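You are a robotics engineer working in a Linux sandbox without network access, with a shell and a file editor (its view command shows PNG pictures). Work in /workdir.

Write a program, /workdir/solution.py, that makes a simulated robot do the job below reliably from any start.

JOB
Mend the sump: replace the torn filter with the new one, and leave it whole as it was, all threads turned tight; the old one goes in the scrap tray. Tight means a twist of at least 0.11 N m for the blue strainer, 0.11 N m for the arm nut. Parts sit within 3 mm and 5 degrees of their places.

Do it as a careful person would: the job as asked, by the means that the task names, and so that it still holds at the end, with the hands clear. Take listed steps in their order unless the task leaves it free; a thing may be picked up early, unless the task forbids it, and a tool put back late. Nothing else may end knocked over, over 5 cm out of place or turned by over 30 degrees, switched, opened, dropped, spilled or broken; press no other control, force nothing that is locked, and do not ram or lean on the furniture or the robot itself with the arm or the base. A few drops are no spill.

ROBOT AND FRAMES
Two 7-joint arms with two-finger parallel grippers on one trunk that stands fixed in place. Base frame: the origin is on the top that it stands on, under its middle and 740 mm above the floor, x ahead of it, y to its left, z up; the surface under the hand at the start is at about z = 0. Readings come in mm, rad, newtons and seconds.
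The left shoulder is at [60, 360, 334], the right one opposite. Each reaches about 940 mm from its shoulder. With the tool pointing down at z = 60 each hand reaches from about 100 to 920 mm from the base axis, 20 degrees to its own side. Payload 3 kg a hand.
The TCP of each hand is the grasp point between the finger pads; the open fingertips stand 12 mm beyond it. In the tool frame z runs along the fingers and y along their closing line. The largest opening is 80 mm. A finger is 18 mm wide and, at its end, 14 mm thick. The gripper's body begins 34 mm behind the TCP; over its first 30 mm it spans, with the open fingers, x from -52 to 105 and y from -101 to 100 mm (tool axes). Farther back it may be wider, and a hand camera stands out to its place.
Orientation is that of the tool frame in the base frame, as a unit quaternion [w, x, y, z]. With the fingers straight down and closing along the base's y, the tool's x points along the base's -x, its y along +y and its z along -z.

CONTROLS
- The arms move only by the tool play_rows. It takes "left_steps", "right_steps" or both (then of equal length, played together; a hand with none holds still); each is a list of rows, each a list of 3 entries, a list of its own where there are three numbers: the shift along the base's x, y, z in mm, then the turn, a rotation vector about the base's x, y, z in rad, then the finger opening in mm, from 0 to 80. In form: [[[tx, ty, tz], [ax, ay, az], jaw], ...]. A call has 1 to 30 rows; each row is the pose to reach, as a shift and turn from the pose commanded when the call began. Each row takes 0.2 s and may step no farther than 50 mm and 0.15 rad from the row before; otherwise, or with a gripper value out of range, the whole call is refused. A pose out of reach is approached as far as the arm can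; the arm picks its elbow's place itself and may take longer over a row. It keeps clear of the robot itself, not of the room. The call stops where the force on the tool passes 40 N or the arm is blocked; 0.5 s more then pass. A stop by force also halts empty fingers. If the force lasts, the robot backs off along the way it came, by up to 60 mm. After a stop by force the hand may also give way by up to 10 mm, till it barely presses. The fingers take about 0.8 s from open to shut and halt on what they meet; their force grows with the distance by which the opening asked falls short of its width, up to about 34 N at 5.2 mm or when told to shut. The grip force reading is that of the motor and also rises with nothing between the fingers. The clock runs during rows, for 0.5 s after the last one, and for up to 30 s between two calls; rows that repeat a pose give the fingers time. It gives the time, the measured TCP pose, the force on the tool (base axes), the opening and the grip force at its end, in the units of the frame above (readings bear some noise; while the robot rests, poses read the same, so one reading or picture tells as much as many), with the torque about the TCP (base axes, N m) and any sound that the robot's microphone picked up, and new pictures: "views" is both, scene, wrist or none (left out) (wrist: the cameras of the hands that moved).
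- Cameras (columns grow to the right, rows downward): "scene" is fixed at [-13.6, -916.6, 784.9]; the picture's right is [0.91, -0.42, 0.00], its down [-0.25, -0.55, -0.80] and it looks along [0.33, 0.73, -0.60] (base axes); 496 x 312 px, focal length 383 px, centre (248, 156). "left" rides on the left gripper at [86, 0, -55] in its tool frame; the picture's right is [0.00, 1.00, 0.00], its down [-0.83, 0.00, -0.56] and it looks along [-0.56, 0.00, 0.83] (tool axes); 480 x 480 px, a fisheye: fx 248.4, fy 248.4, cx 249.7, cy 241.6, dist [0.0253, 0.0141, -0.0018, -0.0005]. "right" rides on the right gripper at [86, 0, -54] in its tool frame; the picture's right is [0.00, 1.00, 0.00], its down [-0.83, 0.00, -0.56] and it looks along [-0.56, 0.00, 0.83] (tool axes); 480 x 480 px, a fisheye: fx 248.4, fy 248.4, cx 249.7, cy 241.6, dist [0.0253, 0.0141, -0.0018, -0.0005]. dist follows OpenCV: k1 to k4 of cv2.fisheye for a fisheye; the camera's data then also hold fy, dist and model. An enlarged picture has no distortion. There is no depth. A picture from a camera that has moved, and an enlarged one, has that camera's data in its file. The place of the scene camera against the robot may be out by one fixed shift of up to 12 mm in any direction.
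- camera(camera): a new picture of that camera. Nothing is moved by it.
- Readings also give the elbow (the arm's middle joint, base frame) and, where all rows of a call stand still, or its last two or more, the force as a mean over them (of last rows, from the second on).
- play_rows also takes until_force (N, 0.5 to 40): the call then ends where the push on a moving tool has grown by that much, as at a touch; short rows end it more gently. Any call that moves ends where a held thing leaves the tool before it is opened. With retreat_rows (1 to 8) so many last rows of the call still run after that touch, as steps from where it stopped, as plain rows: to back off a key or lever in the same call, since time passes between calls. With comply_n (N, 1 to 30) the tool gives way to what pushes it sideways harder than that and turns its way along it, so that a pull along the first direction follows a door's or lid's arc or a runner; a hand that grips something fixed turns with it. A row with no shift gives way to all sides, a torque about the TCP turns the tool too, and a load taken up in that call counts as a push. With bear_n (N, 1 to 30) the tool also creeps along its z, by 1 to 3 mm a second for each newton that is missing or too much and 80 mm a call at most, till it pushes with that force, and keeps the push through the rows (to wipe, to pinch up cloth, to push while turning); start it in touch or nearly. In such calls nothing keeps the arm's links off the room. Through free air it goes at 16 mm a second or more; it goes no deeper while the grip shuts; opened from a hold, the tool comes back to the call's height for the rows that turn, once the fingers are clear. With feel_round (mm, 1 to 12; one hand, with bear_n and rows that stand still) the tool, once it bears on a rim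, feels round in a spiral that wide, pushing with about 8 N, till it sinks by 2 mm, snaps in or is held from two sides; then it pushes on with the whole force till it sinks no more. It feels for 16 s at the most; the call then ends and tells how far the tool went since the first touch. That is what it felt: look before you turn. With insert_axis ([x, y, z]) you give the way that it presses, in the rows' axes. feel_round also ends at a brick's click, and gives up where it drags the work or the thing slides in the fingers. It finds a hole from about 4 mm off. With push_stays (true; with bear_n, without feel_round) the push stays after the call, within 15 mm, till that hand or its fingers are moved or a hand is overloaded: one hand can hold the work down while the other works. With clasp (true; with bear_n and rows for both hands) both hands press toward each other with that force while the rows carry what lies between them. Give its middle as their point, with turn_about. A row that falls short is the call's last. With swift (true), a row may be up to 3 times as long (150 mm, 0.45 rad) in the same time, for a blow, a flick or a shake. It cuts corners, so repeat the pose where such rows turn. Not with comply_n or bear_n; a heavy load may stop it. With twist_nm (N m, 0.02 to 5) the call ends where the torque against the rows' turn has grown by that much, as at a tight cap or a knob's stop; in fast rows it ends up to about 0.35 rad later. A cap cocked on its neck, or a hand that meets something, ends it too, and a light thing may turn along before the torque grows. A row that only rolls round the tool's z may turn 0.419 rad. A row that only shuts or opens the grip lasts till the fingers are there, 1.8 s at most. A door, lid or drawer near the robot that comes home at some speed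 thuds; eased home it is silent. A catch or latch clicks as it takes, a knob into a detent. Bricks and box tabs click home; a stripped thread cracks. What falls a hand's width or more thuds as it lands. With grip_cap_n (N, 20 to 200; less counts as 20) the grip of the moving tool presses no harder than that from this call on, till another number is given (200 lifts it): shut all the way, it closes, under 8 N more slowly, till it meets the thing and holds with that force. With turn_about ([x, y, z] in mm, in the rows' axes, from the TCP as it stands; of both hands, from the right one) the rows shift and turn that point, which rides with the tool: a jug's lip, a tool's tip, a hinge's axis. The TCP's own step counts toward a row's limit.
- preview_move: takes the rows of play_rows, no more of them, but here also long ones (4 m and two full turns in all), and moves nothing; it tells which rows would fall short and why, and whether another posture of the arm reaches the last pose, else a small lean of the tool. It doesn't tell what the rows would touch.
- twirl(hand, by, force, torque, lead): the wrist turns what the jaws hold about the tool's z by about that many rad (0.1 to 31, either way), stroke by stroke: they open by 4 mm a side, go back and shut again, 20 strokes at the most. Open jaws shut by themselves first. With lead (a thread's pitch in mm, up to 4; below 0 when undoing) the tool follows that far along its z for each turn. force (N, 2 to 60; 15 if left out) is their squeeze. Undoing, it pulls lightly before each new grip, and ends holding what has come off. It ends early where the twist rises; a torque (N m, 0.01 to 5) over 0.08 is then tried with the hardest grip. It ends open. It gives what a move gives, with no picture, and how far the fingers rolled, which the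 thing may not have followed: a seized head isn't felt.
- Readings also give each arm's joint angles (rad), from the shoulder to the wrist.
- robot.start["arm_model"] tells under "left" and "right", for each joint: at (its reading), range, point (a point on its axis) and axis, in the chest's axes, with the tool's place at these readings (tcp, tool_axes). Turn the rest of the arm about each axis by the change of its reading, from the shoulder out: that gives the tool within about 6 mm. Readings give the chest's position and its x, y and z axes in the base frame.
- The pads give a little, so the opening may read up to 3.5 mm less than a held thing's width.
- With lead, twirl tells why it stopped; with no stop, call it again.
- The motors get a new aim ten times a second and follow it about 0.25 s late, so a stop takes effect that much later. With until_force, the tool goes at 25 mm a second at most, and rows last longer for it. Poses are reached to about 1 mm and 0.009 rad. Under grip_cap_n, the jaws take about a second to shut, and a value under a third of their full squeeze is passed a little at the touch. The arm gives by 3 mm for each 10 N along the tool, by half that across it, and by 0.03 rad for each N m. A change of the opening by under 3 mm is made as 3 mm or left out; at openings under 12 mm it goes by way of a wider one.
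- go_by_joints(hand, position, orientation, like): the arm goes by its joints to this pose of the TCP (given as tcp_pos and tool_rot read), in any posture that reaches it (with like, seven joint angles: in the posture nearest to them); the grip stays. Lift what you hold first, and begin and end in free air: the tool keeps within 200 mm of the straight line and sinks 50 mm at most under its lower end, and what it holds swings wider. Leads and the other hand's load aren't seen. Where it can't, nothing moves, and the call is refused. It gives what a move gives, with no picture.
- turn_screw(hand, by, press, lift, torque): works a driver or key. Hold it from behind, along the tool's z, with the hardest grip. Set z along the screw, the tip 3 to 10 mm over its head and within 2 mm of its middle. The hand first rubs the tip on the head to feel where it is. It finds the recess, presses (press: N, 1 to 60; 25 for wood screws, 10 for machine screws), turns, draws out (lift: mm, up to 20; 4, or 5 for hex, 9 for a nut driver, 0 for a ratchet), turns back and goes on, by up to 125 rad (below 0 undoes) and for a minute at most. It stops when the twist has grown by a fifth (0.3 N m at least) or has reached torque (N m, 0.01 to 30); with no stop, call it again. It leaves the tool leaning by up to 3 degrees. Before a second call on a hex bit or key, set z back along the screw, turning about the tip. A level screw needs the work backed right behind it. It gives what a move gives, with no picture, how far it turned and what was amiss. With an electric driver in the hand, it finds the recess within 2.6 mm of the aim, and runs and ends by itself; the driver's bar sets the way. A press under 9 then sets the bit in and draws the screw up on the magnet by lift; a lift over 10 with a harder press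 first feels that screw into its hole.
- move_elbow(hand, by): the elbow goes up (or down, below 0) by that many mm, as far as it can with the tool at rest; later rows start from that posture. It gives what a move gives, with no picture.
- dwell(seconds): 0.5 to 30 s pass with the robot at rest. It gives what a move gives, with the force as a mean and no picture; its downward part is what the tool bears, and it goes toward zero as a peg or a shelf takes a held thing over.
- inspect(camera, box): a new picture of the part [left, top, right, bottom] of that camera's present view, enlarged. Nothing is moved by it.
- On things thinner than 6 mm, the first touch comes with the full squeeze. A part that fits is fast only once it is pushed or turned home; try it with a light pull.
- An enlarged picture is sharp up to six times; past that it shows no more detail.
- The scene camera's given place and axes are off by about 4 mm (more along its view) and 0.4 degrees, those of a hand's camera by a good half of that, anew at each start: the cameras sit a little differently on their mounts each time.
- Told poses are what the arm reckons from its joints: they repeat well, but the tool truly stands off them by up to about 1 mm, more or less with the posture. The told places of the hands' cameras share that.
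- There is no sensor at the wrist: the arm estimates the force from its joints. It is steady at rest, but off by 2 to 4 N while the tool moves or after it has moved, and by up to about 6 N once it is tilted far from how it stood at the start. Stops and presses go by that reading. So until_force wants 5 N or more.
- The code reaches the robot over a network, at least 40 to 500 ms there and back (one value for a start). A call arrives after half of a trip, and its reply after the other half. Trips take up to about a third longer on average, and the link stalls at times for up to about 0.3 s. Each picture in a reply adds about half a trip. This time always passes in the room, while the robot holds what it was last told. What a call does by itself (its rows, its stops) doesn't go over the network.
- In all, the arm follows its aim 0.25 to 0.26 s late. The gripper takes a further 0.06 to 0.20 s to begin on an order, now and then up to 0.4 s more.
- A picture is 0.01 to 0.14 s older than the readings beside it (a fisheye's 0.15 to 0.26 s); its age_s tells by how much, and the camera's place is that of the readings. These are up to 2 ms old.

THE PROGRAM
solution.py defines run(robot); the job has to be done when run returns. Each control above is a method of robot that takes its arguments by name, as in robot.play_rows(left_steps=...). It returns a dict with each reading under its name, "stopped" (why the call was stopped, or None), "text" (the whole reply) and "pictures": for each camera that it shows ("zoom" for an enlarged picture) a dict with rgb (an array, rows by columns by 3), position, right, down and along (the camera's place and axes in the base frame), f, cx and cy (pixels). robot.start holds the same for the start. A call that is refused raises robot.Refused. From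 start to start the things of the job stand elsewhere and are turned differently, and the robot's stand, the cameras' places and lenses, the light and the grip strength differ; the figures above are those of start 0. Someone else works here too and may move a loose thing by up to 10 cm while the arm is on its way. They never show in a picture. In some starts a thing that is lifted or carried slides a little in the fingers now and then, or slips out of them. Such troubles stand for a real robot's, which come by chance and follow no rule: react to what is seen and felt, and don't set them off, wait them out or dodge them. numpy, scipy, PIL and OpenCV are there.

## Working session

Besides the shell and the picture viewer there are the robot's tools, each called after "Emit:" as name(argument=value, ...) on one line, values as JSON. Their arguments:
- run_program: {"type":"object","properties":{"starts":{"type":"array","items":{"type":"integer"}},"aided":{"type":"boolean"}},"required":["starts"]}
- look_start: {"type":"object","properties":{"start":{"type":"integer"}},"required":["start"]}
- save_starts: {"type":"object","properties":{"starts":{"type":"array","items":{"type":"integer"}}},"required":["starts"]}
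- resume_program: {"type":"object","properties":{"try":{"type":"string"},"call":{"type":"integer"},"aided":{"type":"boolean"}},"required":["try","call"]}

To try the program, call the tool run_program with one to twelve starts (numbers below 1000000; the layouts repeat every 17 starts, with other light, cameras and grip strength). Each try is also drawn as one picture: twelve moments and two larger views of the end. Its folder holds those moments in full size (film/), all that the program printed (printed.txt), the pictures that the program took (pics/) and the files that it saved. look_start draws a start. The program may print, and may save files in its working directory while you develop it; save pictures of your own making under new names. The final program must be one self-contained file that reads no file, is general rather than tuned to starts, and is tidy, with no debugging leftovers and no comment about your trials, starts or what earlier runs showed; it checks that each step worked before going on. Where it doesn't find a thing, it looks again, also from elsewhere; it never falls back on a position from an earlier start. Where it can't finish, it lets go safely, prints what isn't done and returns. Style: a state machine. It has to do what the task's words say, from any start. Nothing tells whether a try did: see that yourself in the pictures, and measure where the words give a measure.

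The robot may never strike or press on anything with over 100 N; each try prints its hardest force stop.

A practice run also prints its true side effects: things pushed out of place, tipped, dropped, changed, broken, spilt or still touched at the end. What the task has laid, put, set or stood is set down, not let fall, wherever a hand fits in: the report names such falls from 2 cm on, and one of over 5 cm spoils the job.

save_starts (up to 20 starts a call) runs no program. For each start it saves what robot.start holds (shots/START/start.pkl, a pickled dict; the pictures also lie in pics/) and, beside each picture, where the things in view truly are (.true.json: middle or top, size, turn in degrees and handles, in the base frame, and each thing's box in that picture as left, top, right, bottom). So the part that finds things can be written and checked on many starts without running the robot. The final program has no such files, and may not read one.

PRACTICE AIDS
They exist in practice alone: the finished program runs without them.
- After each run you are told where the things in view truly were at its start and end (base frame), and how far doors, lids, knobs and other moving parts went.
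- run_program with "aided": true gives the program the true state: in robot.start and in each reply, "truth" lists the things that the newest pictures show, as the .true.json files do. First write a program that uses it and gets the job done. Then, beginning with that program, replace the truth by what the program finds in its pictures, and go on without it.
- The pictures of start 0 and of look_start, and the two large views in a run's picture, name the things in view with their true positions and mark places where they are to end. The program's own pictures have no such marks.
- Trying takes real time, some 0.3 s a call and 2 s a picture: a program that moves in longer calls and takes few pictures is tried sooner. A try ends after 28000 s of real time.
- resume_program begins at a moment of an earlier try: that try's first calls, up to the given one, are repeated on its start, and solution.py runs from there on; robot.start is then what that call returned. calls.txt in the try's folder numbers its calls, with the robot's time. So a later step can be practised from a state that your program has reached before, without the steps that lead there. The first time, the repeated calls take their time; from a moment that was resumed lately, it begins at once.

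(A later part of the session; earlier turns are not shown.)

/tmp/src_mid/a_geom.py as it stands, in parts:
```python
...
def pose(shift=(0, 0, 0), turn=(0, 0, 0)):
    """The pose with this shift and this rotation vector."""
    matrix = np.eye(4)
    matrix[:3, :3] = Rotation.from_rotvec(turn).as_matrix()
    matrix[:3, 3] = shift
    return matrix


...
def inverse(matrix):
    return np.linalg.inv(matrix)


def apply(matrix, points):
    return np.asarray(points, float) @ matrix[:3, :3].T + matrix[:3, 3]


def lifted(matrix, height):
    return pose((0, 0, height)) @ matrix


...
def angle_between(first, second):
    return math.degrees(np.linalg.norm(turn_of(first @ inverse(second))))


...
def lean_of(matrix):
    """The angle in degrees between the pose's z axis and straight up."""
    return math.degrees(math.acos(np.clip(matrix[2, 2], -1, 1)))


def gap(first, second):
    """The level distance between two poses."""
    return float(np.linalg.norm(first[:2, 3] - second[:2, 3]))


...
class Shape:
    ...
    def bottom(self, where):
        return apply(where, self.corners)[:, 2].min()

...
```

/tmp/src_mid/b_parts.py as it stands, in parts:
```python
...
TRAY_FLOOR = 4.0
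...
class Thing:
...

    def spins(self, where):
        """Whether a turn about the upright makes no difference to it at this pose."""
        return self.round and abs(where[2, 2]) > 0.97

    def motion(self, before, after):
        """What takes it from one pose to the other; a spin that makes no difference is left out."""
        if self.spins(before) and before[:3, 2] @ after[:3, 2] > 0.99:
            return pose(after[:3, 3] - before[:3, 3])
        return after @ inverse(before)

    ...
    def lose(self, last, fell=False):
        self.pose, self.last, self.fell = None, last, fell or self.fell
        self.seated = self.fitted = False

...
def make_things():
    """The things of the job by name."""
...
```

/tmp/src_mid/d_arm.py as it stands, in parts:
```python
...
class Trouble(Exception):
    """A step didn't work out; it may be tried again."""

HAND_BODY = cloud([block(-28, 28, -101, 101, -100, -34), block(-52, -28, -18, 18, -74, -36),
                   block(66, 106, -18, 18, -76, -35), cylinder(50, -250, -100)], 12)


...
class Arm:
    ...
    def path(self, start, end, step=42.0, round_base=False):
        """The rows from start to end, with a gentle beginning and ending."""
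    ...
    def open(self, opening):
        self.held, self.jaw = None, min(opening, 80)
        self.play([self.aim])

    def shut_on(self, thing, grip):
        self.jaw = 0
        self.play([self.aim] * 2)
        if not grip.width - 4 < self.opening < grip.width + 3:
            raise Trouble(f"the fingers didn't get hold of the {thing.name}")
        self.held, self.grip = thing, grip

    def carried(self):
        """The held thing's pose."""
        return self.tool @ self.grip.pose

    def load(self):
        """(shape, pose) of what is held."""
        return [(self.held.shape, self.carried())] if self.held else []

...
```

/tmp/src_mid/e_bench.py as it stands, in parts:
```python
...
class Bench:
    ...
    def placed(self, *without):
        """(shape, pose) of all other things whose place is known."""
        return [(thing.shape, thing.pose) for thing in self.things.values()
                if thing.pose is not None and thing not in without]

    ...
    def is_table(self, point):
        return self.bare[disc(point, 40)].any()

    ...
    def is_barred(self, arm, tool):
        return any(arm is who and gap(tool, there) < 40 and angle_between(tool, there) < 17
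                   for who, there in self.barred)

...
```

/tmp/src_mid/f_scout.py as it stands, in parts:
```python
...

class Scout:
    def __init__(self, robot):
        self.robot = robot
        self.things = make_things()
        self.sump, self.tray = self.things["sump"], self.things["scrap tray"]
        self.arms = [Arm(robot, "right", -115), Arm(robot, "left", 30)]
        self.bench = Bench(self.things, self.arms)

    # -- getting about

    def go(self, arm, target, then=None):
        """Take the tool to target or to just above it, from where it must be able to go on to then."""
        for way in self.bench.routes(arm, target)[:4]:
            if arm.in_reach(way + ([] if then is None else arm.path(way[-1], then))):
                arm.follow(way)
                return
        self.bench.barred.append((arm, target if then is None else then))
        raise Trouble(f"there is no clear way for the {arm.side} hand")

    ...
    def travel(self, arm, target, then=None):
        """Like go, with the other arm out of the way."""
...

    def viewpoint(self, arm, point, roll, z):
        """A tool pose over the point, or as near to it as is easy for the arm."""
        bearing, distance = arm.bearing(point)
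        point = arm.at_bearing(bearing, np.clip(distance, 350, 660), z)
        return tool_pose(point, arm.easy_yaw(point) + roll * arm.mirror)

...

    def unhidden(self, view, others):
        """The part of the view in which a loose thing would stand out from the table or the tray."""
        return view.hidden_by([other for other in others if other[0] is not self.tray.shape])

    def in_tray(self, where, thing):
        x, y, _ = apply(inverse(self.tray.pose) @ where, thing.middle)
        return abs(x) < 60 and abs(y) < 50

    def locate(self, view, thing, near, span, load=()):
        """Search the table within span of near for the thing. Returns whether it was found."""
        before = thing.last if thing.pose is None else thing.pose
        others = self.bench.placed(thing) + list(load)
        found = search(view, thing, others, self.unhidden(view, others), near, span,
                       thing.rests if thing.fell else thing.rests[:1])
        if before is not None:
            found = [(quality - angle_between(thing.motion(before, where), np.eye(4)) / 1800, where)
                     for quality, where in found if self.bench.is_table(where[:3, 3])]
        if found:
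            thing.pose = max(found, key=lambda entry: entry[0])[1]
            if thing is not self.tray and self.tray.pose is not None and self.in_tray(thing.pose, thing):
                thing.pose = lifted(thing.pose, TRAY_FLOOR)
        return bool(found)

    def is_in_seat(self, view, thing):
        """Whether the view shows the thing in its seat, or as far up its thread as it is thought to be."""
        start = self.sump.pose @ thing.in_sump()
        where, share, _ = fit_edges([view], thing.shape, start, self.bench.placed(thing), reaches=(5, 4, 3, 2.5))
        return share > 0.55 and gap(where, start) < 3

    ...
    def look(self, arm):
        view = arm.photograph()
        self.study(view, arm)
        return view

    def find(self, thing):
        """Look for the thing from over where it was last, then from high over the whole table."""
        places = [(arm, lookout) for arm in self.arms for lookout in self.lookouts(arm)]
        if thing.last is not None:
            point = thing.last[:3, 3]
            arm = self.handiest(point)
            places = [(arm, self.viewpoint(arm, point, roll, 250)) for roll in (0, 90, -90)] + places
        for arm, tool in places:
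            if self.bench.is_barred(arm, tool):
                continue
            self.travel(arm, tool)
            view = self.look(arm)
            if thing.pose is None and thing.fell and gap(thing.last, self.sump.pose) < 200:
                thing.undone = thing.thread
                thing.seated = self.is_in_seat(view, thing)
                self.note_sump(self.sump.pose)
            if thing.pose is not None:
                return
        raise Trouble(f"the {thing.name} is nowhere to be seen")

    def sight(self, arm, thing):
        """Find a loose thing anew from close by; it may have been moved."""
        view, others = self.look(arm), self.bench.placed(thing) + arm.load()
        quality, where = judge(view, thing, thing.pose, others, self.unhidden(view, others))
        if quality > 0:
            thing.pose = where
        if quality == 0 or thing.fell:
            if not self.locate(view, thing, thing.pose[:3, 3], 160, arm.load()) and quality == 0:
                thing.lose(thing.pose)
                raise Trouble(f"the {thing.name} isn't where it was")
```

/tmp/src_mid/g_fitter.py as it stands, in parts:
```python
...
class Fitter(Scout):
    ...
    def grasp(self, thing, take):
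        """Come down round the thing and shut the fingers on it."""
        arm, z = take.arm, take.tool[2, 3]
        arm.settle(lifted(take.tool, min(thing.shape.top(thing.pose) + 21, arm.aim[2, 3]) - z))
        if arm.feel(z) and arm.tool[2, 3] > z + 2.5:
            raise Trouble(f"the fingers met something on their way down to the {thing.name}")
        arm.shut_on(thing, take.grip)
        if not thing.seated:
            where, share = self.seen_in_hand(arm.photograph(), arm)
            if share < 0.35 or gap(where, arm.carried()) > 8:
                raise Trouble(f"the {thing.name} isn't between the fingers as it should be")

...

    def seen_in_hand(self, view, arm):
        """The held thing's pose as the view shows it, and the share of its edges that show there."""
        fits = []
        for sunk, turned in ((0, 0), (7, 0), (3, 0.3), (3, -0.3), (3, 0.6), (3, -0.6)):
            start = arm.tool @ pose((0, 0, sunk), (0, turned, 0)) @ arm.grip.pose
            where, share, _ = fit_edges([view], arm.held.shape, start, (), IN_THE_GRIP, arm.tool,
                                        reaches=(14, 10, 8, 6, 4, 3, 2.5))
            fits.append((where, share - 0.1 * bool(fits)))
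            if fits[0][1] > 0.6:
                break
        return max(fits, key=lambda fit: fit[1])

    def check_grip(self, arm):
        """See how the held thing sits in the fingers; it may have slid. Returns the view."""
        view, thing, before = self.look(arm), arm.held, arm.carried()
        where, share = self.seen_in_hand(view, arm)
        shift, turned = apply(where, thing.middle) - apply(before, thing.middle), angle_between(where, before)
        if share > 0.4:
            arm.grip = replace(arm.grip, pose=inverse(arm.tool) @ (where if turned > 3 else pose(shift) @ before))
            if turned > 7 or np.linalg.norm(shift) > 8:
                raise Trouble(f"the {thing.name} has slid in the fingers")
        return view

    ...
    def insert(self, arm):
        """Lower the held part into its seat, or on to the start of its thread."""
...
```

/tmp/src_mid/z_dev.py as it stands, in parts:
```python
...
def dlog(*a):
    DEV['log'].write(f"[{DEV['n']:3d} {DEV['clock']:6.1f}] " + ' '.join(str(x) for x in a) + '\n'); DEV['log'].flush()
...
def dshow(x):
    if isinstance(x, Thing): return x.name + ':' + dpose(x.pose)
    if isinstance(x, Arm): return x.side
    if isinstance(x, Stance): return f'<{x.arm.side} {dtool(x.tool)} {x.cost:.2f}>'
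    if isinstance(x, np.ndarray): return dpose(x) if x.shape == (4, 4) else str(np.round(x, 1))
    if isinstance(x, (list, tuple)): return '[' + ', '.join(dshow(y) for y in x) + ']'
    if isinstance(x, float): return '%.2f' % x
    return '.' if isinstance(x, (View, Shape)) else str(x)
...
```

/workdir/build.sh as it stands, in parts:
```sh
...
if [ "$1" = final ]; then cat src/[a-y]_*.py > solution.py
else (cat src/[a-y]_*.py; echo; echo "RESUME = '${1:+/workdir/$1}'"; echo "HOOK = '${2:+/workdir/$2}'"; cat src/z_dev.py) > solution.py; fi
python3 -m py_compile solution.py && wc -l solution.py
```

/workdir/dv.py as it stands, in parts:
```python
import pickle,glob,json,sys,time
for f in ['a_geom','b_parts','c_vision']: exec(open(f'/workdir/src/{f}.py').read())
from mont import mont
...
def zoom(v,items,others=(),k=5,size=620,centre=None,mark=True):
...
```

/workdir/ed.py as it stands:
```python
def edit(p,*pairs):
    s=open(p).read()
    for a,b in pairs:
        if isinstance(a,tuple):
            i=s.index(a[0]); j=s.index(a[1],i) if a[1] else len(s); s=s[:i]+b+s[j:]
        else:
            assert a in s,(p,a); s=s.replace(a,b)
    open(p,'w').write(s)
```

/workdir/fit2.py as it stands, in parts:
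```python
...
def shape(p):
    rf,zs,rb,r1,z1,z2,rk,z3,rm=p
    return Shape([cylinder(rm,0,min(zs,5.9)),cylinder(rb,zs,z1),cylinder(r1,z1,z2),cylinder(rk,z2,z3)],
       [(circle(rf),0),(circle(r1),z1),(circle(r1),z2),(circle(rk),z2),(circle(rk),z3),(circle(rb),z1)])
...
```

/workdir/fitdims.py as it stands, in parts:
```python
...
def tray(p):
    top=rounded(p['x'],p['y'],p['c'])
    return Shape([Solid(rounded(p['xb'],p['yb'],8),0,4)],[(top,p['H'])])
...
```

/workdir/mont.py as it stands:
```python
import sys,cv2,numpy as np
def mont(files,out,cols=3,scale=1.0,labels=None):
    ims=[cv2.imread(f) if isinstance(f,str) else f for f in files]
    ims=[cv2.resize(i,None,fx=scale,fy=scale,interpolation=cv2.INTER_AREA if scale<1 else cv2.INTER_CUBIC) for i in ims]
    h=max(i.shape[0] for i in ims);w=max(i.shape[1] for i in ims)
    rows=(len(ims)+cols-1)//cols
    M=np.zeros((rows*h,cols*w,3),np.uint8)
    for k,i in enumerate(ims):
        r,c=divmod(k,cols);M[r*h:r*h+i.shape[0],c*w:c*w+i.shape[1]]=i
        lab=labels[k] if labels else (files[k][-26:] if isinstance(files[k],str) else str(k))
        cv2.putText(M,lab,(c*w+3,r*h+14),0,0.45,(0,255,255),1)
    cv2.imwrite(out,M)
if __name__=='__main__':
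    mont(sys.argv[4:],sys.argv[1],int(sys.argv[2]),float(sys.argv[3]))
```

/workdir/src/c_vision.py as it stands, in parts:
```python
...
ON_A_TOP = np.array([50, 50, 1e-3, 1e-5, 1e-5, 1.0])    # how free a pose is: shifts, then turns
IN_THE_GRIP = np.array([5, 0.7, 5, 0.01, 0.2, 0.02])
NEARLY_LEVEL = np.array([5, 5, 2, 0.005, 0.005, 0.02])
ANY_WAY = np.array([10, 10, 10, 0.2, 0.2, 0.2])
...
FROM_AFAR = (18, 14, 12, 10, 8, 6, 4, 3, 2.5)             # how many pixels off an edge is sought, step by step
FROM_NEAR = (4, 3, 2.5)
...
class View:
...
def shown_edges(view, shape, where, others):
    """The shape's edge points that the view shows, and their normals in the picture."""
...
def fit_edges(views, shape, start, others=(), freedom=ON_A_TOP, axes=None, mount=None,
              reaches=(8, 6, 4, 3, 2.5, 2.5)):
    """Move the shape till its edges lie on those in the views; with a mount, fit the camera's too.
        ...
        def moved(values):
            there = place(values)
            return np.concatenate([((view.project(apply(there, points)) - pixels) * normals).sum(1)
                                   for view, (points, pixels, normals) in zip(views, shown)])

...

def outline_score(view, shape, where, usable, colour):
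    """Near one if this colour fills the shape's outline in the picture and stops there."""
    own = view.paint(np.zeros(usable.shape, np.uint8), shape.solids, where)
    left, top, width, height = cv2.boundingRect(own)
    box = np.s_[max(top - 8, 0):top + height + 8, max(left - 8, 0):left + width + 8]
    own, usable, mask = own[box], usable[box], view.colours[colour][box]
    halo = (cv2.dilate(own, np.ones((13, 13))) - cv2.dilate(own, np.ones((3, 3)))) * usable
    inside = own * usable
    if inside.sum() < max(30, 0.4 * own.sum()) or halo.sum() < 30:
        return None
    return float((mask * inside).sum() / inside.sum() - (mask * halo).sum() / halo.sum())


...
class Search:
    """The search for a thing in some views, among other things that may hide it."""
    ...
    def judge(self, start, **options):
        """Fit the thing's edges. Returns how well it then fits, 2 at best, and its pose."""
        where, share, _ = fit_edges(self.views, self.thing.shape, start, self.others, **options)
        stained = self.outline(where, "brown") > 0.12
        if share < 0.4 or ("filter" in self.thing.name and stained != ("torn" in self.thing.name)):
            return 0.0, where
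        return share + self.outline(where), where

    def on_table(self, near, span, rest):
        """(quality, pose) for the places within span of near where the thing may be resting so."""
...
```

View /tmp/m.png

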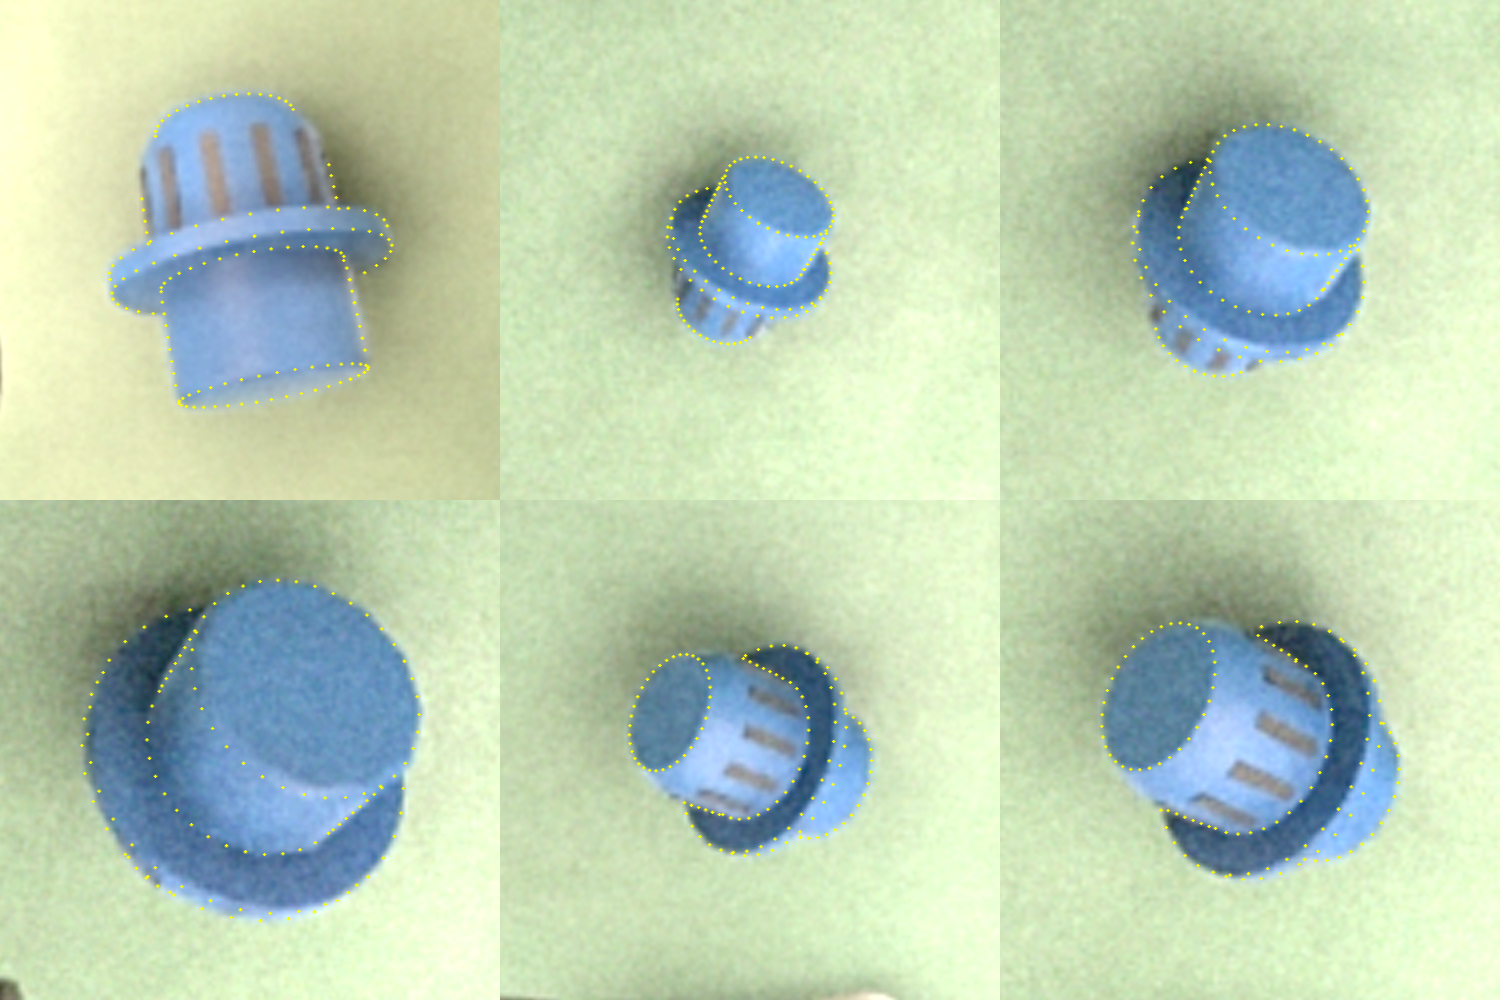

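```bash
cd /workdir && cat > /tmp/e2.py <<'EOF'
import sys; sys.path.insert(0,'/workdir')
from ed import edit
edit('src/f_scout.py',
('''class Scout:
''','''FOUND = 1.3                 # the quality of a fit that is taken for the thing
EXPECTED = 0.9              # the same, where the thing is thought to be


class Scout:
'''),
(('    def unhidden(self','    def in_tray'),''),
(('    def locate(self','    def is_in_seat'),'''    def locate(self, view, thing, near, span, load=(), any_way_up=False):
        """Search the table within span of near for the thing. Returns whether it was found."""
        before = thing.last if thing.pose is None else thing.pose
        search = Search([view], thing, self.bench.placed(thing) + list(load), self.tray.shape)
        rests = thing.rests if any_way_up or thing.fell else [thing.rest_near(before)]
        fits = [fit for rest in rests for fit in search.on_table(near, span, rest)]
        if thing.pose is not None:
            fits += [search.judge(thing.pose), search.judge(thing.pose, reaches=FROM_AFAR)]
        found = []
        for quality, where in fits:
            if before is None:
                needed = FOUND
            elif self.bench.is_table(where[:3, 3]):
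                tipped = abs(lean_of(where) - lean_of(before)) > 20
                needed = EXPECTED if gap(where, before) < 6 and not (tipped or thing.fell) else FOUND
                quality -= 0.15 * (tipped and not thing.fell)
                quality -= angle_between(thing.motion(before, where), np.eye(4)) / 3600
            else:
                continue
            if quality > needed:
                found.append((quality, where))
        if found:
            where = max(found, key=lambda fit: fit[0])[1]
            level = TRAY_FLOOR * (thing is not self.tray and self.in_tray(where, thing))
            thing.pose = lifted(where, level - thing.shape.bottom(where))
        return bool(found)

'''),
('''        x, y, _ = apply(inverse(self.tray.pose) @ where, thing.middle)
''','''        if self.tray.pose is None:
            return False
        x, y, _ = apply(inverse(self.tray.pose) @ where, thing.middle)
'''),
(('        for arm, tool in places:','            if thing.pose is None and thing.fell'),'''        for arm, tool in places:
            if not self.visit(arm, tool):
                continue
            view = self.look(arm)
'''),
('''    def viewpoint(self''','''    def visit(self, arm, tool):
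        """Take the empty hand to a viewpoint. Returns whether there is a way to it."""
        if self.bench.is_barred(arm, tool):
            return False
        try:
            self.travel(arm, tool)
        except NoWay:
            return False
        return True

    def viewpoint(self'''),
('''raise Trouble(f"there is no clear way''','''raise NoWay(f"there is no clear way'''),
(('        view, others = self.look(arm), self.bench.placed(thing)',None),'''        view = self.look(arm)
        if not self.locate(view, thing, thing.pose[:3, 3], 160, arm.load(), any_way_up=True):
            thing.lose(thing.pose, fell=bool(thing.leans))
            raise Trouble(f"the {thing.name} isn't where it was")
        thing.fell = False
'''))
edit('src/d_arm.py',
('''

HAND_BODY''','''

class NoWay(Trouble):
    """A hand can't get to where it is wanted; it hasn't moved."""


HAND_BODY'''),
('grip.width + 3:','grip.width + 5:'))
edit('src/b_parts.py',
('''    def spins(self''','''    def rest_near(self, where):
        """The way of resting that is most like where; upright if that is None."""
        lean = 0 if where is None else lean_of(where)
        return min(self.rests, key=lambda rest: abs(lean_of(rest) - lean))

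    def spins(self'''))
EOF
python3 /tmp/e2.py && cat ev_hand.py ev_start.py
```

```text
from dv import *
T=make_things()
rows=[]
for f in sorted(sum([glob.glob(f'runs/{r}_*/v*.pkl') for r in sys.argv[1:]],[])):
    d=pickle.load(open(f,'rb'))
    if not d['held'] or d['held'] not in d['truth']: continue
    v=load(f); th=T[d['held']]; st=v.tool@d['grip']; t=d['truth'][d['held']]
    r=[]
    for reaches in ((5,4,3,2.5),(14,10,8,6,4,3,2.5)):
        w,sh,_=fit_edges([v],th.shape,st,(),IN_THE_GRIP,v.tool,reaches=reaches)
        r+=[sh,np.linalg.norm((apply(w,th.middle)-t['centre'])[:2]),(apply(w,th.middle)-t['centre'])[2],lean_of(w)-t['tilt']]
    e=apply(st,th.middle)-t['centre']
    rows.append((th.name,f[5:],*r,np.hypot(*e[:2]),e[2],t['tilt']-lean_of(st),d['callers'][1]))
for n in T:
    r=[x for x in rows if x[0]==n]
    if not r: continue
    a=np.array([x[2:13] for x in r]); P=lambda k,q:np.percentile(a[:,k],q).round(2)
    print(n,len(r),'\n near share',P(0,[0,10,50]),'xy',P(1,[50,100]),'z',P(2,[0,50,100]),'lean',P(3,[0,50,100]),'\n far  share',P(4,[0,10,50]),'xy',P(5,[50,100]),'z',P(6,[0,50,100]),'lean',P(7,[0,50,100]))
    for x in r:
        if min(x[2],x[6])<.62 or x[10]>2.2 or abs(x[11])>2.2 or abs(x[12])>2.5 or abs(x[9])>3: print('    ',x[1],'near %.2f %.1f %.1f %.1f far %.2f %.1f %.1f %.1f | belief off xy %.1f z %.1f lean %.1f %s'%x[2:])
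from dv import *
T=make_things()
import os
sh=joined([(T['sump'].shape,np.eye(4))]+[(t.shape,t.seat) for t in T.values() if t.seated])
whole=Thing('whole sump',sh,'any')
def ev(v,tag,truth):
    oth=[]; out=[]
    for th,nm in ((whole,'steel screen'),(T['scrap tray'],'scrap tray'),(T['filter'],'filter')):
        r=search(v,th,oth,v.hidden_by(oth),v.eye,600,th.rests[:1])
        if r:
            q,w=r[0]; t=truth.get(nm); e=np.linalg.norm(w[:2,3]-t['centre'][:2]) if t else -1
            bad=e>15 or e<0 or (th is whole and abs(yaw_of(w))>5)
            out.append(f"{nm[-6:]} {q:.2f} e{e:.0f}{' BAD' if bad else ''}"+(f" 2nd {r[1][0]:.2f}" if th is whole and len(r)>1 else ''))
            oth.append((th.shape,w))
    print(tag,' | '.join(out))
for s in sys.argv[1:]:
    tr={}
    for h in ('left','right','scene'):
        j=json.load(open(glob.glob(f'shots/{s}/pics/*{h}.true.json')[0])); j=j['things'] if isinstance(j,dict) else j
        tr.update({x['name']:x for x in j if 'centre' in x})
    for h in ('right','left'): ev(startview(s,h),f'{s}{h[0]}',tr)
```

```bash
cd /workdir && cat > /tmp/e3.py <<'EOF'
import sys; sys.path.insert(0,'/workdir')
from ed import edit
edit('src/c_vision.py',
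('''IN_THE_GRIP = np.array([5, 0.7, 5, 0.01, 0.2, 0.02])
''','''SLIDING = np.array([3, 0.7, 5, 0.003, 0.003, 0.02])
PIVOTING = np.array([5, 0.7, 5, 0.01, 0.2, 0.02])
'''),
('''def outline_score(''','''def seen_in_hand(view, arm):
    """The held thing's pose as the view shows it, and the share of its edges that show there."""
    def best_fit(starts, freedom):
        fits = [fit_edges([view], arm.held.shape, arm.tool @ pose((0, 0, sunk), (0, turned, 0)) @ arm.grip.pose,
                          (), freedom, arm.tool, reaches=reaches)[:2]
                for sunk, turned in starts for reaches in (FROM_NEAR, FROM_AFAR[2:])]
        return max(fits, key=lambda fit: fit[1])

    slid = best_fit([(sunk, 0) for sunk in (0, 4, 8)], SLIDING)
    if slid[1] > 0.7:
        return slid
    pivoted = best_fit([(3, turned) for turned in (0, 0.25, -0.25, 0.55, -0.55)], PIVOTING)
    return pivoted if pivoted[1] > max(slid[1] + 0.12, 0.62) else slid


def outline_score('''))
edit('src/g_fitter.py',
(('    def seen_in_hand','    def check_grip'),''),
('self.seen_in_hand(','seen_in_hand('))
edit('src/z_dev.py',
('''DYN = ''','''_sih = seen_in_hand
def seen_in_hand(view, arm):
    r = _sih(view, arm); dlog('  seen_in_hand', dshow(r)); return r
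DYN = '''))
EOF
python3 /tmp/e3.py && cat > ev_hand.py <<'EOF'
from dv import *
T=make_things()
rows=[]
for f in sorted(sum([glob.glob(f'runs/{r}_*/v*.pkl') for r in sys.argv[1:]],[])):
    d=pickle.load(open(f,'rb'))
    if not d['held'] or d['held'] not in d['truth']: continue
    v=load(f); th=T[d['held']]; st=v.tool@d['grip']; t=d['truth'][d['held']]
    t0=time.time(); w,sh=seen_in_hand(v,NS(held=th,tool=v.tool,grip=NS(pose=d['grip'])))
    r=[sh,np.linalg.norm((apply(w,th.middle)-t['centre'])[:2]),(apply(w,th.middle)-t['centre'])[2],lean_of(w)-t['tilt'],time.time()-t0]
    e=apply(st,th.middle)-t['centre']
    rows.append((th.name,f[5:],*r,np.hypot(*e[:2]),e[2],t['tilt']-lean_of(st),d['callers'][1]))
for n in T:
    r=[x for x in rows if x[0]==n]
    if not r: continue
    a=np.array([x[2:10] for x in r]); P=lambda k,q:np.percentile(a[:,k],q).round(2)
    print(n,len(r),' share',P(0,[0,10,50]),'xy',P(1,[50,100]),'z',P(2,[0,50,100]),'lean',P(3,[0,50,100]),'t',P(4,[50,100]))
    for x in r:
        if x[2]<.6 or x[3]>2.2 or abs(x[4])>2 or abs(x[5])>2.5 or abs(x[8])>3: print('    ',x[1],'fit %.2f xy %.1f z %.1f lean %.1f %.1fs | belief off xy %.1f z %.1f lean %.1f %s'%x[2:])
EOF
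python3 ev_hand.py 024 025
```

```text
arm nut 36  share [0.65 0.76 0.81] xy [0.73 3.41] z [-1.8  -0.67  3.04] lean [-0.77  0.16  0.99] t [0.03 0.09]
     025_start32/v136.pkl fit 0.65 xy 3.4 z 3.0 lean 1.0 0.1s | belief off xy 0.6 z -0.8 lean -1.0 set_down
spray arm 38  share [0.59 0.63 0.69] xy [0.98 2.9 ] z [-0.69 -0.03  3.93] lean [0.06 0.25 1.57] t [0.2  0.23]
     025_start32/v155.pkl fit 0.70 xy 2.9 z 3.9 lean 1.6 0.2s | belief off xy 1.8 z -0.0 lean -0.0 set_down
     025_start34/v403.pkl fit 0.59 xy 0.2 z -0.0 lean 0.2 0.2s | belief off xy 0.4 z -0.4 lean -0.2 fetch
blue strainer 41  share [0.62 0.69 0.75] xy [0.85 8.89] z [-9.32 -0.93 -0.21] lean [-40.43   0.14   0.43] t [0.05 0.13]
     024_start23/v191.pkl fit 0.70 xy 0.3 z -1.2 lean 0.1 0.0s | belief off xy 0.4 z 6.6 lean -0.1 set_down
     024_start25/v200.pkl fit 0.73 xy 0.9 z -1.1 lean 0.3 0.0s | belief off xy 1.3 z 3.7 lean -0.3 set_down
     025_start32/v192.pkl fit 0.78 xy 0.4 z -1.4 lean 0.3 0.0s | belief off xy 1.1 z 5.7 lean -0.3 set_down
     025_start35/v194.pkl fit 0.83 xy 0.5 z -2.2 lean 0.4 0.0s | belief off xy 0.2 z -0.6 lean -0.3 set_down
     025_start40/v201.pkl fit 0.64 xy 8.9 z -9.3 lean -40.4 0.1s | belief off xy 8.5 z -8.5 lean 40.5 set_down
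     025_start40/v205.pkl fit 0.65 xy 5.3 z -1.4 lean -40.4 0.1s | belief off xy 5.5 z -0.9 lean 40.5 set_down
     025_start41/v376.pkl fit 0.62 xy 1.2 z -0.9 lean -2.8 0.1s | belief off xy 1.1 z -1.1 lean 2.8 set_down
steel screen 39  share [0.73 0.79 0.83] xy [0.85 2.39] z [-1.08 -0.27  3.1 ] lean [-0.89  0.21  0.53] t [0.06 0.13]
     024_start25/v221.pkl fit 0.83 xy 0.9 z 0.5 lean -0.6 0.1s | belief off xy 0.9 z 4.7 lean 1.9 set_down
     025_start32/v213.pkl fit 0.84 xy 2.4 z 3.1 lean 0.2 0.1s | belief off xy 2.1 z 2.0 lean -0.3 set_down
     025_start34/v212.pkl fit 0.82 xy 0.9 z -0.2 lean -0.9 0.1s | belief off xy 0.5 z 5.6 lean 1.8 set_down
     025_start35/v343.pkl fit 0.85 xy 1.3 z -0.2 lean -0.3 0.1s | belief off xy 1.7 z 5.2 lean 1.0 line_up
torn filter 56  share [0.66 0.73 0.8 ] xy [0.81 3.65] z [-9.97 -0.99  2.42] lean [-0.8   0.19  0.48] t [0.04 0.1 ]
     025_start32/v261.pkl fit 0.79 xy 3.6 z 1.3 lean 0.2 0.0s | belief off xy 4.0 z -0.8 lean -0.2 fetch
     025_start32/v265.pkl fit 0.97 xy 3.3 z 2.1 lean 0.3 0.0s | belief off xy 4.4 z -0.7 lean -0.2 scrap
     025_start32/v268.pkl fit 0.99 xy 2.9 z 2.4 lean 0.3 0.0s | belief off xy 4.3 z -0.1 lean -0.2 set_down
     025_start34/v233.pkl fit 0.66 xy 1.1 z -4.7 lean 0.2 0.1s | belief off xy 1.1 z 0.3 lean -0.2 set_down
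     025_start35/v261.pkl fit 0.66 xy 2.8 z -5.5 lean 0.3 0.1s | belief off xy 0.4 z -0.8 lean -0.4 fetch
     025_start35/v265.pkl fit 0.76 xy 2.8 z -10.0 lean 0.2 0.0s | belief off xy 0.3 z -0.2 lean -0.2 scrap
filter 41  share [0.67 0.71 0.82] xy [0.87 2.21] z [-1.59 -0.76  0.98] lean [-0.48  0.15  1.45] t [0.03 0.09]
     024_start25/v316.pkl fit 0.79 xy 1.3 z -0.3 lean 0.1 0.0s | belief off xy 0.9 z 4.3 lean -0.1 line_up
     025_start34/v310.pkl fit 0.82 xy 2.2 z 0.4 lean 0.1 0.0s | belief off xy 2.1 z -0.1 lean -0.1 line_up
```

```bash
cd /workdir && cat > /tmp/h.py <<'EOF'
import sys; sys.path.insert(0,'/workdir')
from dv import *
T=make_things(); ims=[];ims2=[]
for f in ['025_start34/v233','025_start35/v261','025_start35/v265']:
    v=load(f'runs/{f}.pkl'); d=v.d; th=T[d['held']]
    for sunk in (0,4,8):
        for re in (FROM_NEAR,FROM_AFAR[2:]):
            w,sh,_=fit_edges([v],th.shape,v.tool@pose((0,0,sunk))@d['grip'],(),SLIDING,v.tool,reaches=re)
            print(f,sunk,len(re),round(sh,2),(inverse(v.tool)@w@inverse(d['grip']))[:3,3].round(1),len(shown_edges(v,th.shape,w,())[0]))
    w,sh=seen_in_hand(v,NS(held=th,tool=v.tool,grip=NS(pose=d['grip'])))
    ims.append(zoom(v,[(th.shape,v.tool@d['grip'])],k=2.5,size=500)); ims2.append(zoom(v,[(th.shape,w)],k=2.5,size=500))
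cv2.imwrite('/tmp/m.png',np.vstack([np.hstack(ims),np.hstack(ims2)]))
EOF
python3 /tmp/h.py
```

```text
025_start34/v233 0 3 0.65 [-0.1 -0.1  1.2] 112
025_start34/v233 0 7 0.65 [-0.1 -0.1  1.2] 111
025_start34/v233 4 3 0.66 [-2.2 -0.   5. ] 116
025_start34/v233 4 7 0.65 [-0.2 -0.1  1.2] 112
025_start34/v233 8 3 0.59 [-2.3 -0.   9.7] 123
025_start34/v233 8 7 0.6 [-2.4 -0.   9.7] 123
025_start35/v261 0 3 0.62 [-0.1 -0.8  0.5] 107
025_start35/v261 0 7 0.62 [-0.1 -0.8  0.5] 107
025_start35/v261 4 3 0.66 [-2.3 -1.   4.7] 115
025_start35/v261 4 7 0.65 [-0.1 -0.8  0.6] 107
025_start35/v261 8 3 0.64 [-1.9 -1.   9.1] 121
025_start35/v261 8 7 0.65 [-1.9 -1.   8.8] 121
025_start35/v265 0 3 0.7 [-0.7 -0.1  0.1] 108
025_start35/v265 0 7 0.69 [-0.6 -0.1  0.1] 108
025_start35/v265 4 3 0.64 [-2.7 -0.2  5.1] 116
025_start35/v265 4 7 0.71 [-0.7 -0.1  0.1] 108
025_start35/v265 8 3 0.76 [-2.7 -0.2  9.8] 122
025_start35/v265 8 7 0.72 [-2.7 -0.2  9.8] 122
```

View /tmp/m.png

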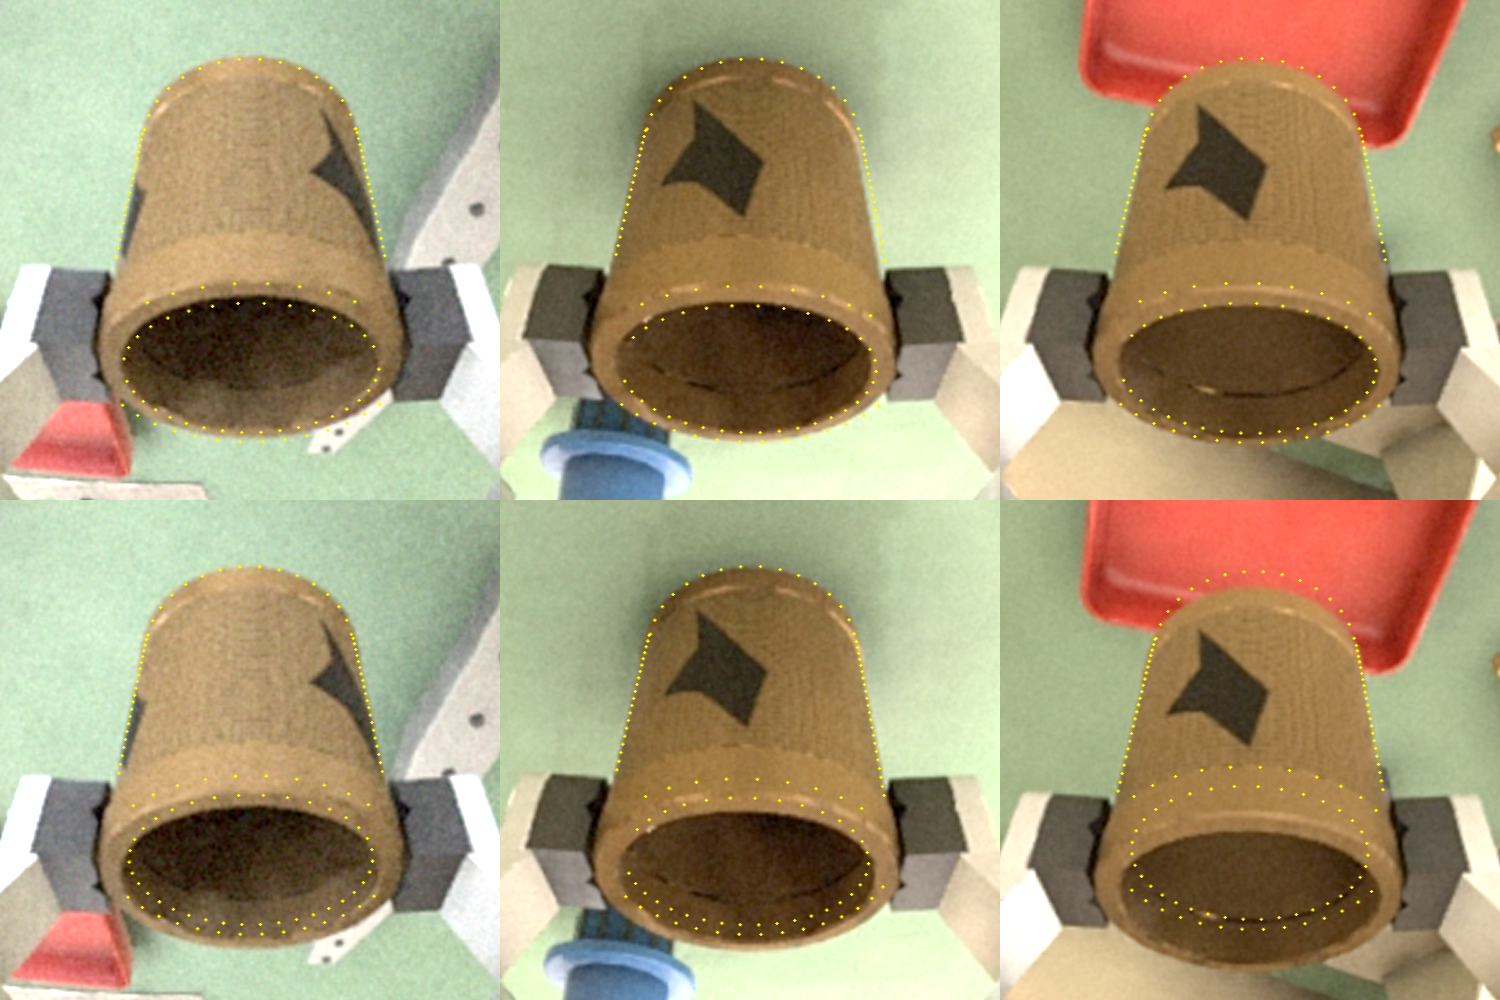

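```bash
cd /workdir && cat > /tmp/h.py <<'EOF'
import sys; sys.path.insert(0,'/workdir')
from dv import *
T=make_things(); ims=[];ims2=[]
for f in ['024_start23/v191','024_start25/v200','025_start32/v192','024_start25/v221','025_start34/v212','025_start35/v343','024_start25/v316']:
    v=load(f'runs/{f}.pkl'); d=v.d; th=T[d['held']]; o=[]
    for sunk in (0,4,8):
        for re in (FROM_NEAR,FROM_AFAR[2:]):
            w,sh,_=fit_edges([v],th.shape,v.tool@pose((0,0,sunk))@d['grip'],(),SLIDING,v.tool,reaches=re)
            o.append('%.2f@%.1f'%(sh,(inverse(v.tool)@w@inverse(d['grip']))[2,3]))
    print(f,th.name,*o)
EOF
python3 /tmp/h.py
```

```text
024_start23/v191 blue strainer 0.44@0.9 0.70@7.8 0.36@5.1 0.69@7.8 0.70@7.8 0.69@7.8
024_start25/v200 blue strainer 0.54@0.7 0.72@4.7 0.72@4.7 0.70@4.7 0.46@8.6 0.73@4.8
025_start32/v192 blue strainer 0.32@-1.6 0.38@-5.5 0.45@3.0 0.77@7.1 0.78@7.1 0.76@7.1
024_start25/v221 steel screen 0.55@3.2 0.69@3.9 0.69@3.9 0.69@3.9 0.57@7.4 0.69@3.9
025_start34/v212 steel screen 0.38@-0.8 0.39@0.2 0.82@5.7 0.81@5.7 0.73@6.2 0.82@5.7
025_start35/v343 steel screen 0.33@-0.6 0.84@5.4 0.85@5.4 0.84@5.4 0.80@5.4 0.84@5.4
024_start25/v316 filter 0.57@1.2 0.79@4.6 0.79@4.6 0.79@4.6 0.56@7.7 0.79@4.6
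```

```bash
cd /workdir && cat > /tmp/e4.py <<'EOF'
import sys; sys.path.insert(0,'/workdir')
from ed import edit
edit('src/c_vision.py',
(('    def best_fit(starts','def outline_score('),'''    thing, believed = arm.held, arm.carried()

    def merit(fit):
        return fit[1] - 0.014 * np.linalg.norm(apply(fit[0], thing.middle) - apply(believed, thing.middle))

    def best_fit(slips, freedom):
        starts = [arm.tool @ pose((0, 0, sunk), (0, turned, 0)) @ arm.grip.pose for sunk, turned in slips]
        return max((fit_edges([view], thing.shape, start, (), freedom, arm.tool, reaches=reaches)[:2]
                    for start in starts for reaches in (FROM_NEAR, FROM_AFAR[2:])), key=merit)

    slid = best_fit([(sunk, 0) for sunk in (0, 4, 8)], SLIDING)
    pivoted = best_fit([(3, turned) for turned in (0, 0.25, -0.25, 0.55, -0.55)], PIVOTING)
    return pivoted if pivoted[1] > max(slid[1] + 0.1, 0.65) else slid


'''))
EOF
python3 /tmp/e4.py; sed -i "s/grip=NS(pose=d\['grip'\]))/grip=NS(pose=d['grip']),carried=lambda:st)/" ev_hand.py; python3 ev_hand.py 024 025
```

```text
arm nut 36  share [0.65 0.76 0.82] xy [0.73 3.41] z [-1.8  -0.67  3.04] lean [-0.77  0.16  1.27] t [0.09 0.09]
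     025_start32/v136.pkl fit 0.65 xy 3.4 z 3.0 lean 1.0 0.1s | belief off xy 0.6 z -0.8 lean -1.0 set_down
spray arm 38  share [0.59 0.63 0.7 ] xy [0.98 2.9 ] z [-0.69 -0.03  3.93] lean [0.04 0.29 1.57] t [0.21 0.23]
     025_start32/v155.pkl fit 0.70 xy 2.9 z 3.9 lean 1.6 0.2s | belief off xy 1.8 z -0.0 lean -0.0 set_down
     025_start34/v403.pkl fit 0.59 xy 0.2 z -0.0 lean 0.2 0.2s | belief off xy 0.4 z -0.4 lean -0.2 fetch
     025_start36/v413.pkl fit 0.72 xy 2.3 z -0.2 lean 1.2 0.2s | belief off xy 1.0 z -0.4 lean -0.2 line_up
blue strainer 41  share [0.62 0.69 0.76] xy [0.85 8.89] z [-9.32 -0.88 -0.21] lean [-40.43   0.16   1.36] t [0.12 0.13]
     024_start23/v191.pkl fit 0.70 xy 0.3 z -1.2 lean 0.1 0.1s | belief off xy 0.4 z 6.6 lean -0.1 set_down
     024_start25/v200.pkl fit 0.73 xy 0.9 z -1.1 lean 0.3 0.1s | belief off xy 1.3 z 3.7 lean -0.3 set_down
     025_start32/v192.pkl fit 0.78 xy 0.4 z -1.4 lean 0.3 0.1s | belief off xy 1.1 z 5.7 lean -0.3 set_down
     025_start35/v194.pkl fit 0.83 xy 0.5 z -2.2 lean 0.4 0.1s | belief off xy 0.2 z -0.6 lean -0.3 set_down
     025_start40/v201.pkl fit 0.64 xy 8.9 z -9.3 lean -40.4 0.1s | belief off xy 8.5 z -8.5 lean 40.5 set_down
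     025_start40/v205.pkl fit 0.65 xy 5.3 z -1.4 lean -40.4 0.1s | belief off xy 5.5 z -0.9 lean 40.5 set_down
     025_start41/v376.pkl fit 0.62 xy 1.1 z -1.0 lean -2.8 0.1s | belief off xy 1.1 z -1.1 lean 2.8 set_down
steel screen 39  share [0.73 0.79 0.83] xy [0.84 2.39] z [-1.08 -0.27  3.1 ] lean [-0.89  0.21  0.53] t [0.14 0.15]
     024_start25/v221.pkl fit 0.83 xy 0.8 z 0.5 lean -0.6 0.1s | belief off xy 0.9 z 4.7 lean 1.9 set_down
     025_start32/v213.pkl fit 0.84 xy 2.4 z 3.1 lean 0.2 0.1s | belief off xy 2.1 z 2.0 lean -0.3 set_down
     025_start34/v212.pkl fit 0.82 xy 0.9 z -0.2 lean -0.9 0.1s | belief off xy 0.5 z 5.6 lean 1.8 set_down
     025_start35/v343.pkl fit 0.85 xy 1.3 z -0.2 lean -0.3 0.1s | belief off xy 1.7 z 5.2 lean 1.0 line_up
torn filter 56  share [0.7  0.73 0.8 ] xy [0.81 3.65] z [-3.95 -0.97  2.41] lean [-0.8   0.19  1.74] t [0.09 0.1 ]
     025_start32/v261.pkl fit 0.79 xy 3.6 z 1.3 lean 0.2 0.1s | belief off xy 4.0 z -0.8 lean -0.2 fetch
     025_start32/v265.pkl fit 0.97 xy 3.3 z 2.1 lean 0.3 0.1s | belief off xy 4.4 z -0.7 lean -0.2 scrap
     025_start32/v268.pkl fit 0.99 xy 2.9 z 2.4 lean 0.3 0.1s | belief off xy 4.3 z -0.1 lean -0.2 set_down
     025_start34/v233.pkl fit 0.77 xy 1.2 z -4.0 lean 1.7 0.1s | belief off xy 1.1 z 0.3 lean -0.2 set_down
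filter 41  share [0.67 0.74 0.82] xy [0.87 2.21] z [-1.59 -0.76  0.96] lean [-0.48  0.15  1.45] t [0.09 0.09]
     024_start25/v316.pkl fit 0.79 xy 1.3 z -0.3 lean 0.1 0.1s | belief off xy 0.9 z 4.3 lean -0.1 line_up
     025_start34/v310.pkl fit 0.82 xy 2.2 z 0.4 lean 0.1 0.1s | belief off xy 2.1 z -0.1 lean -0.1 line_up
```

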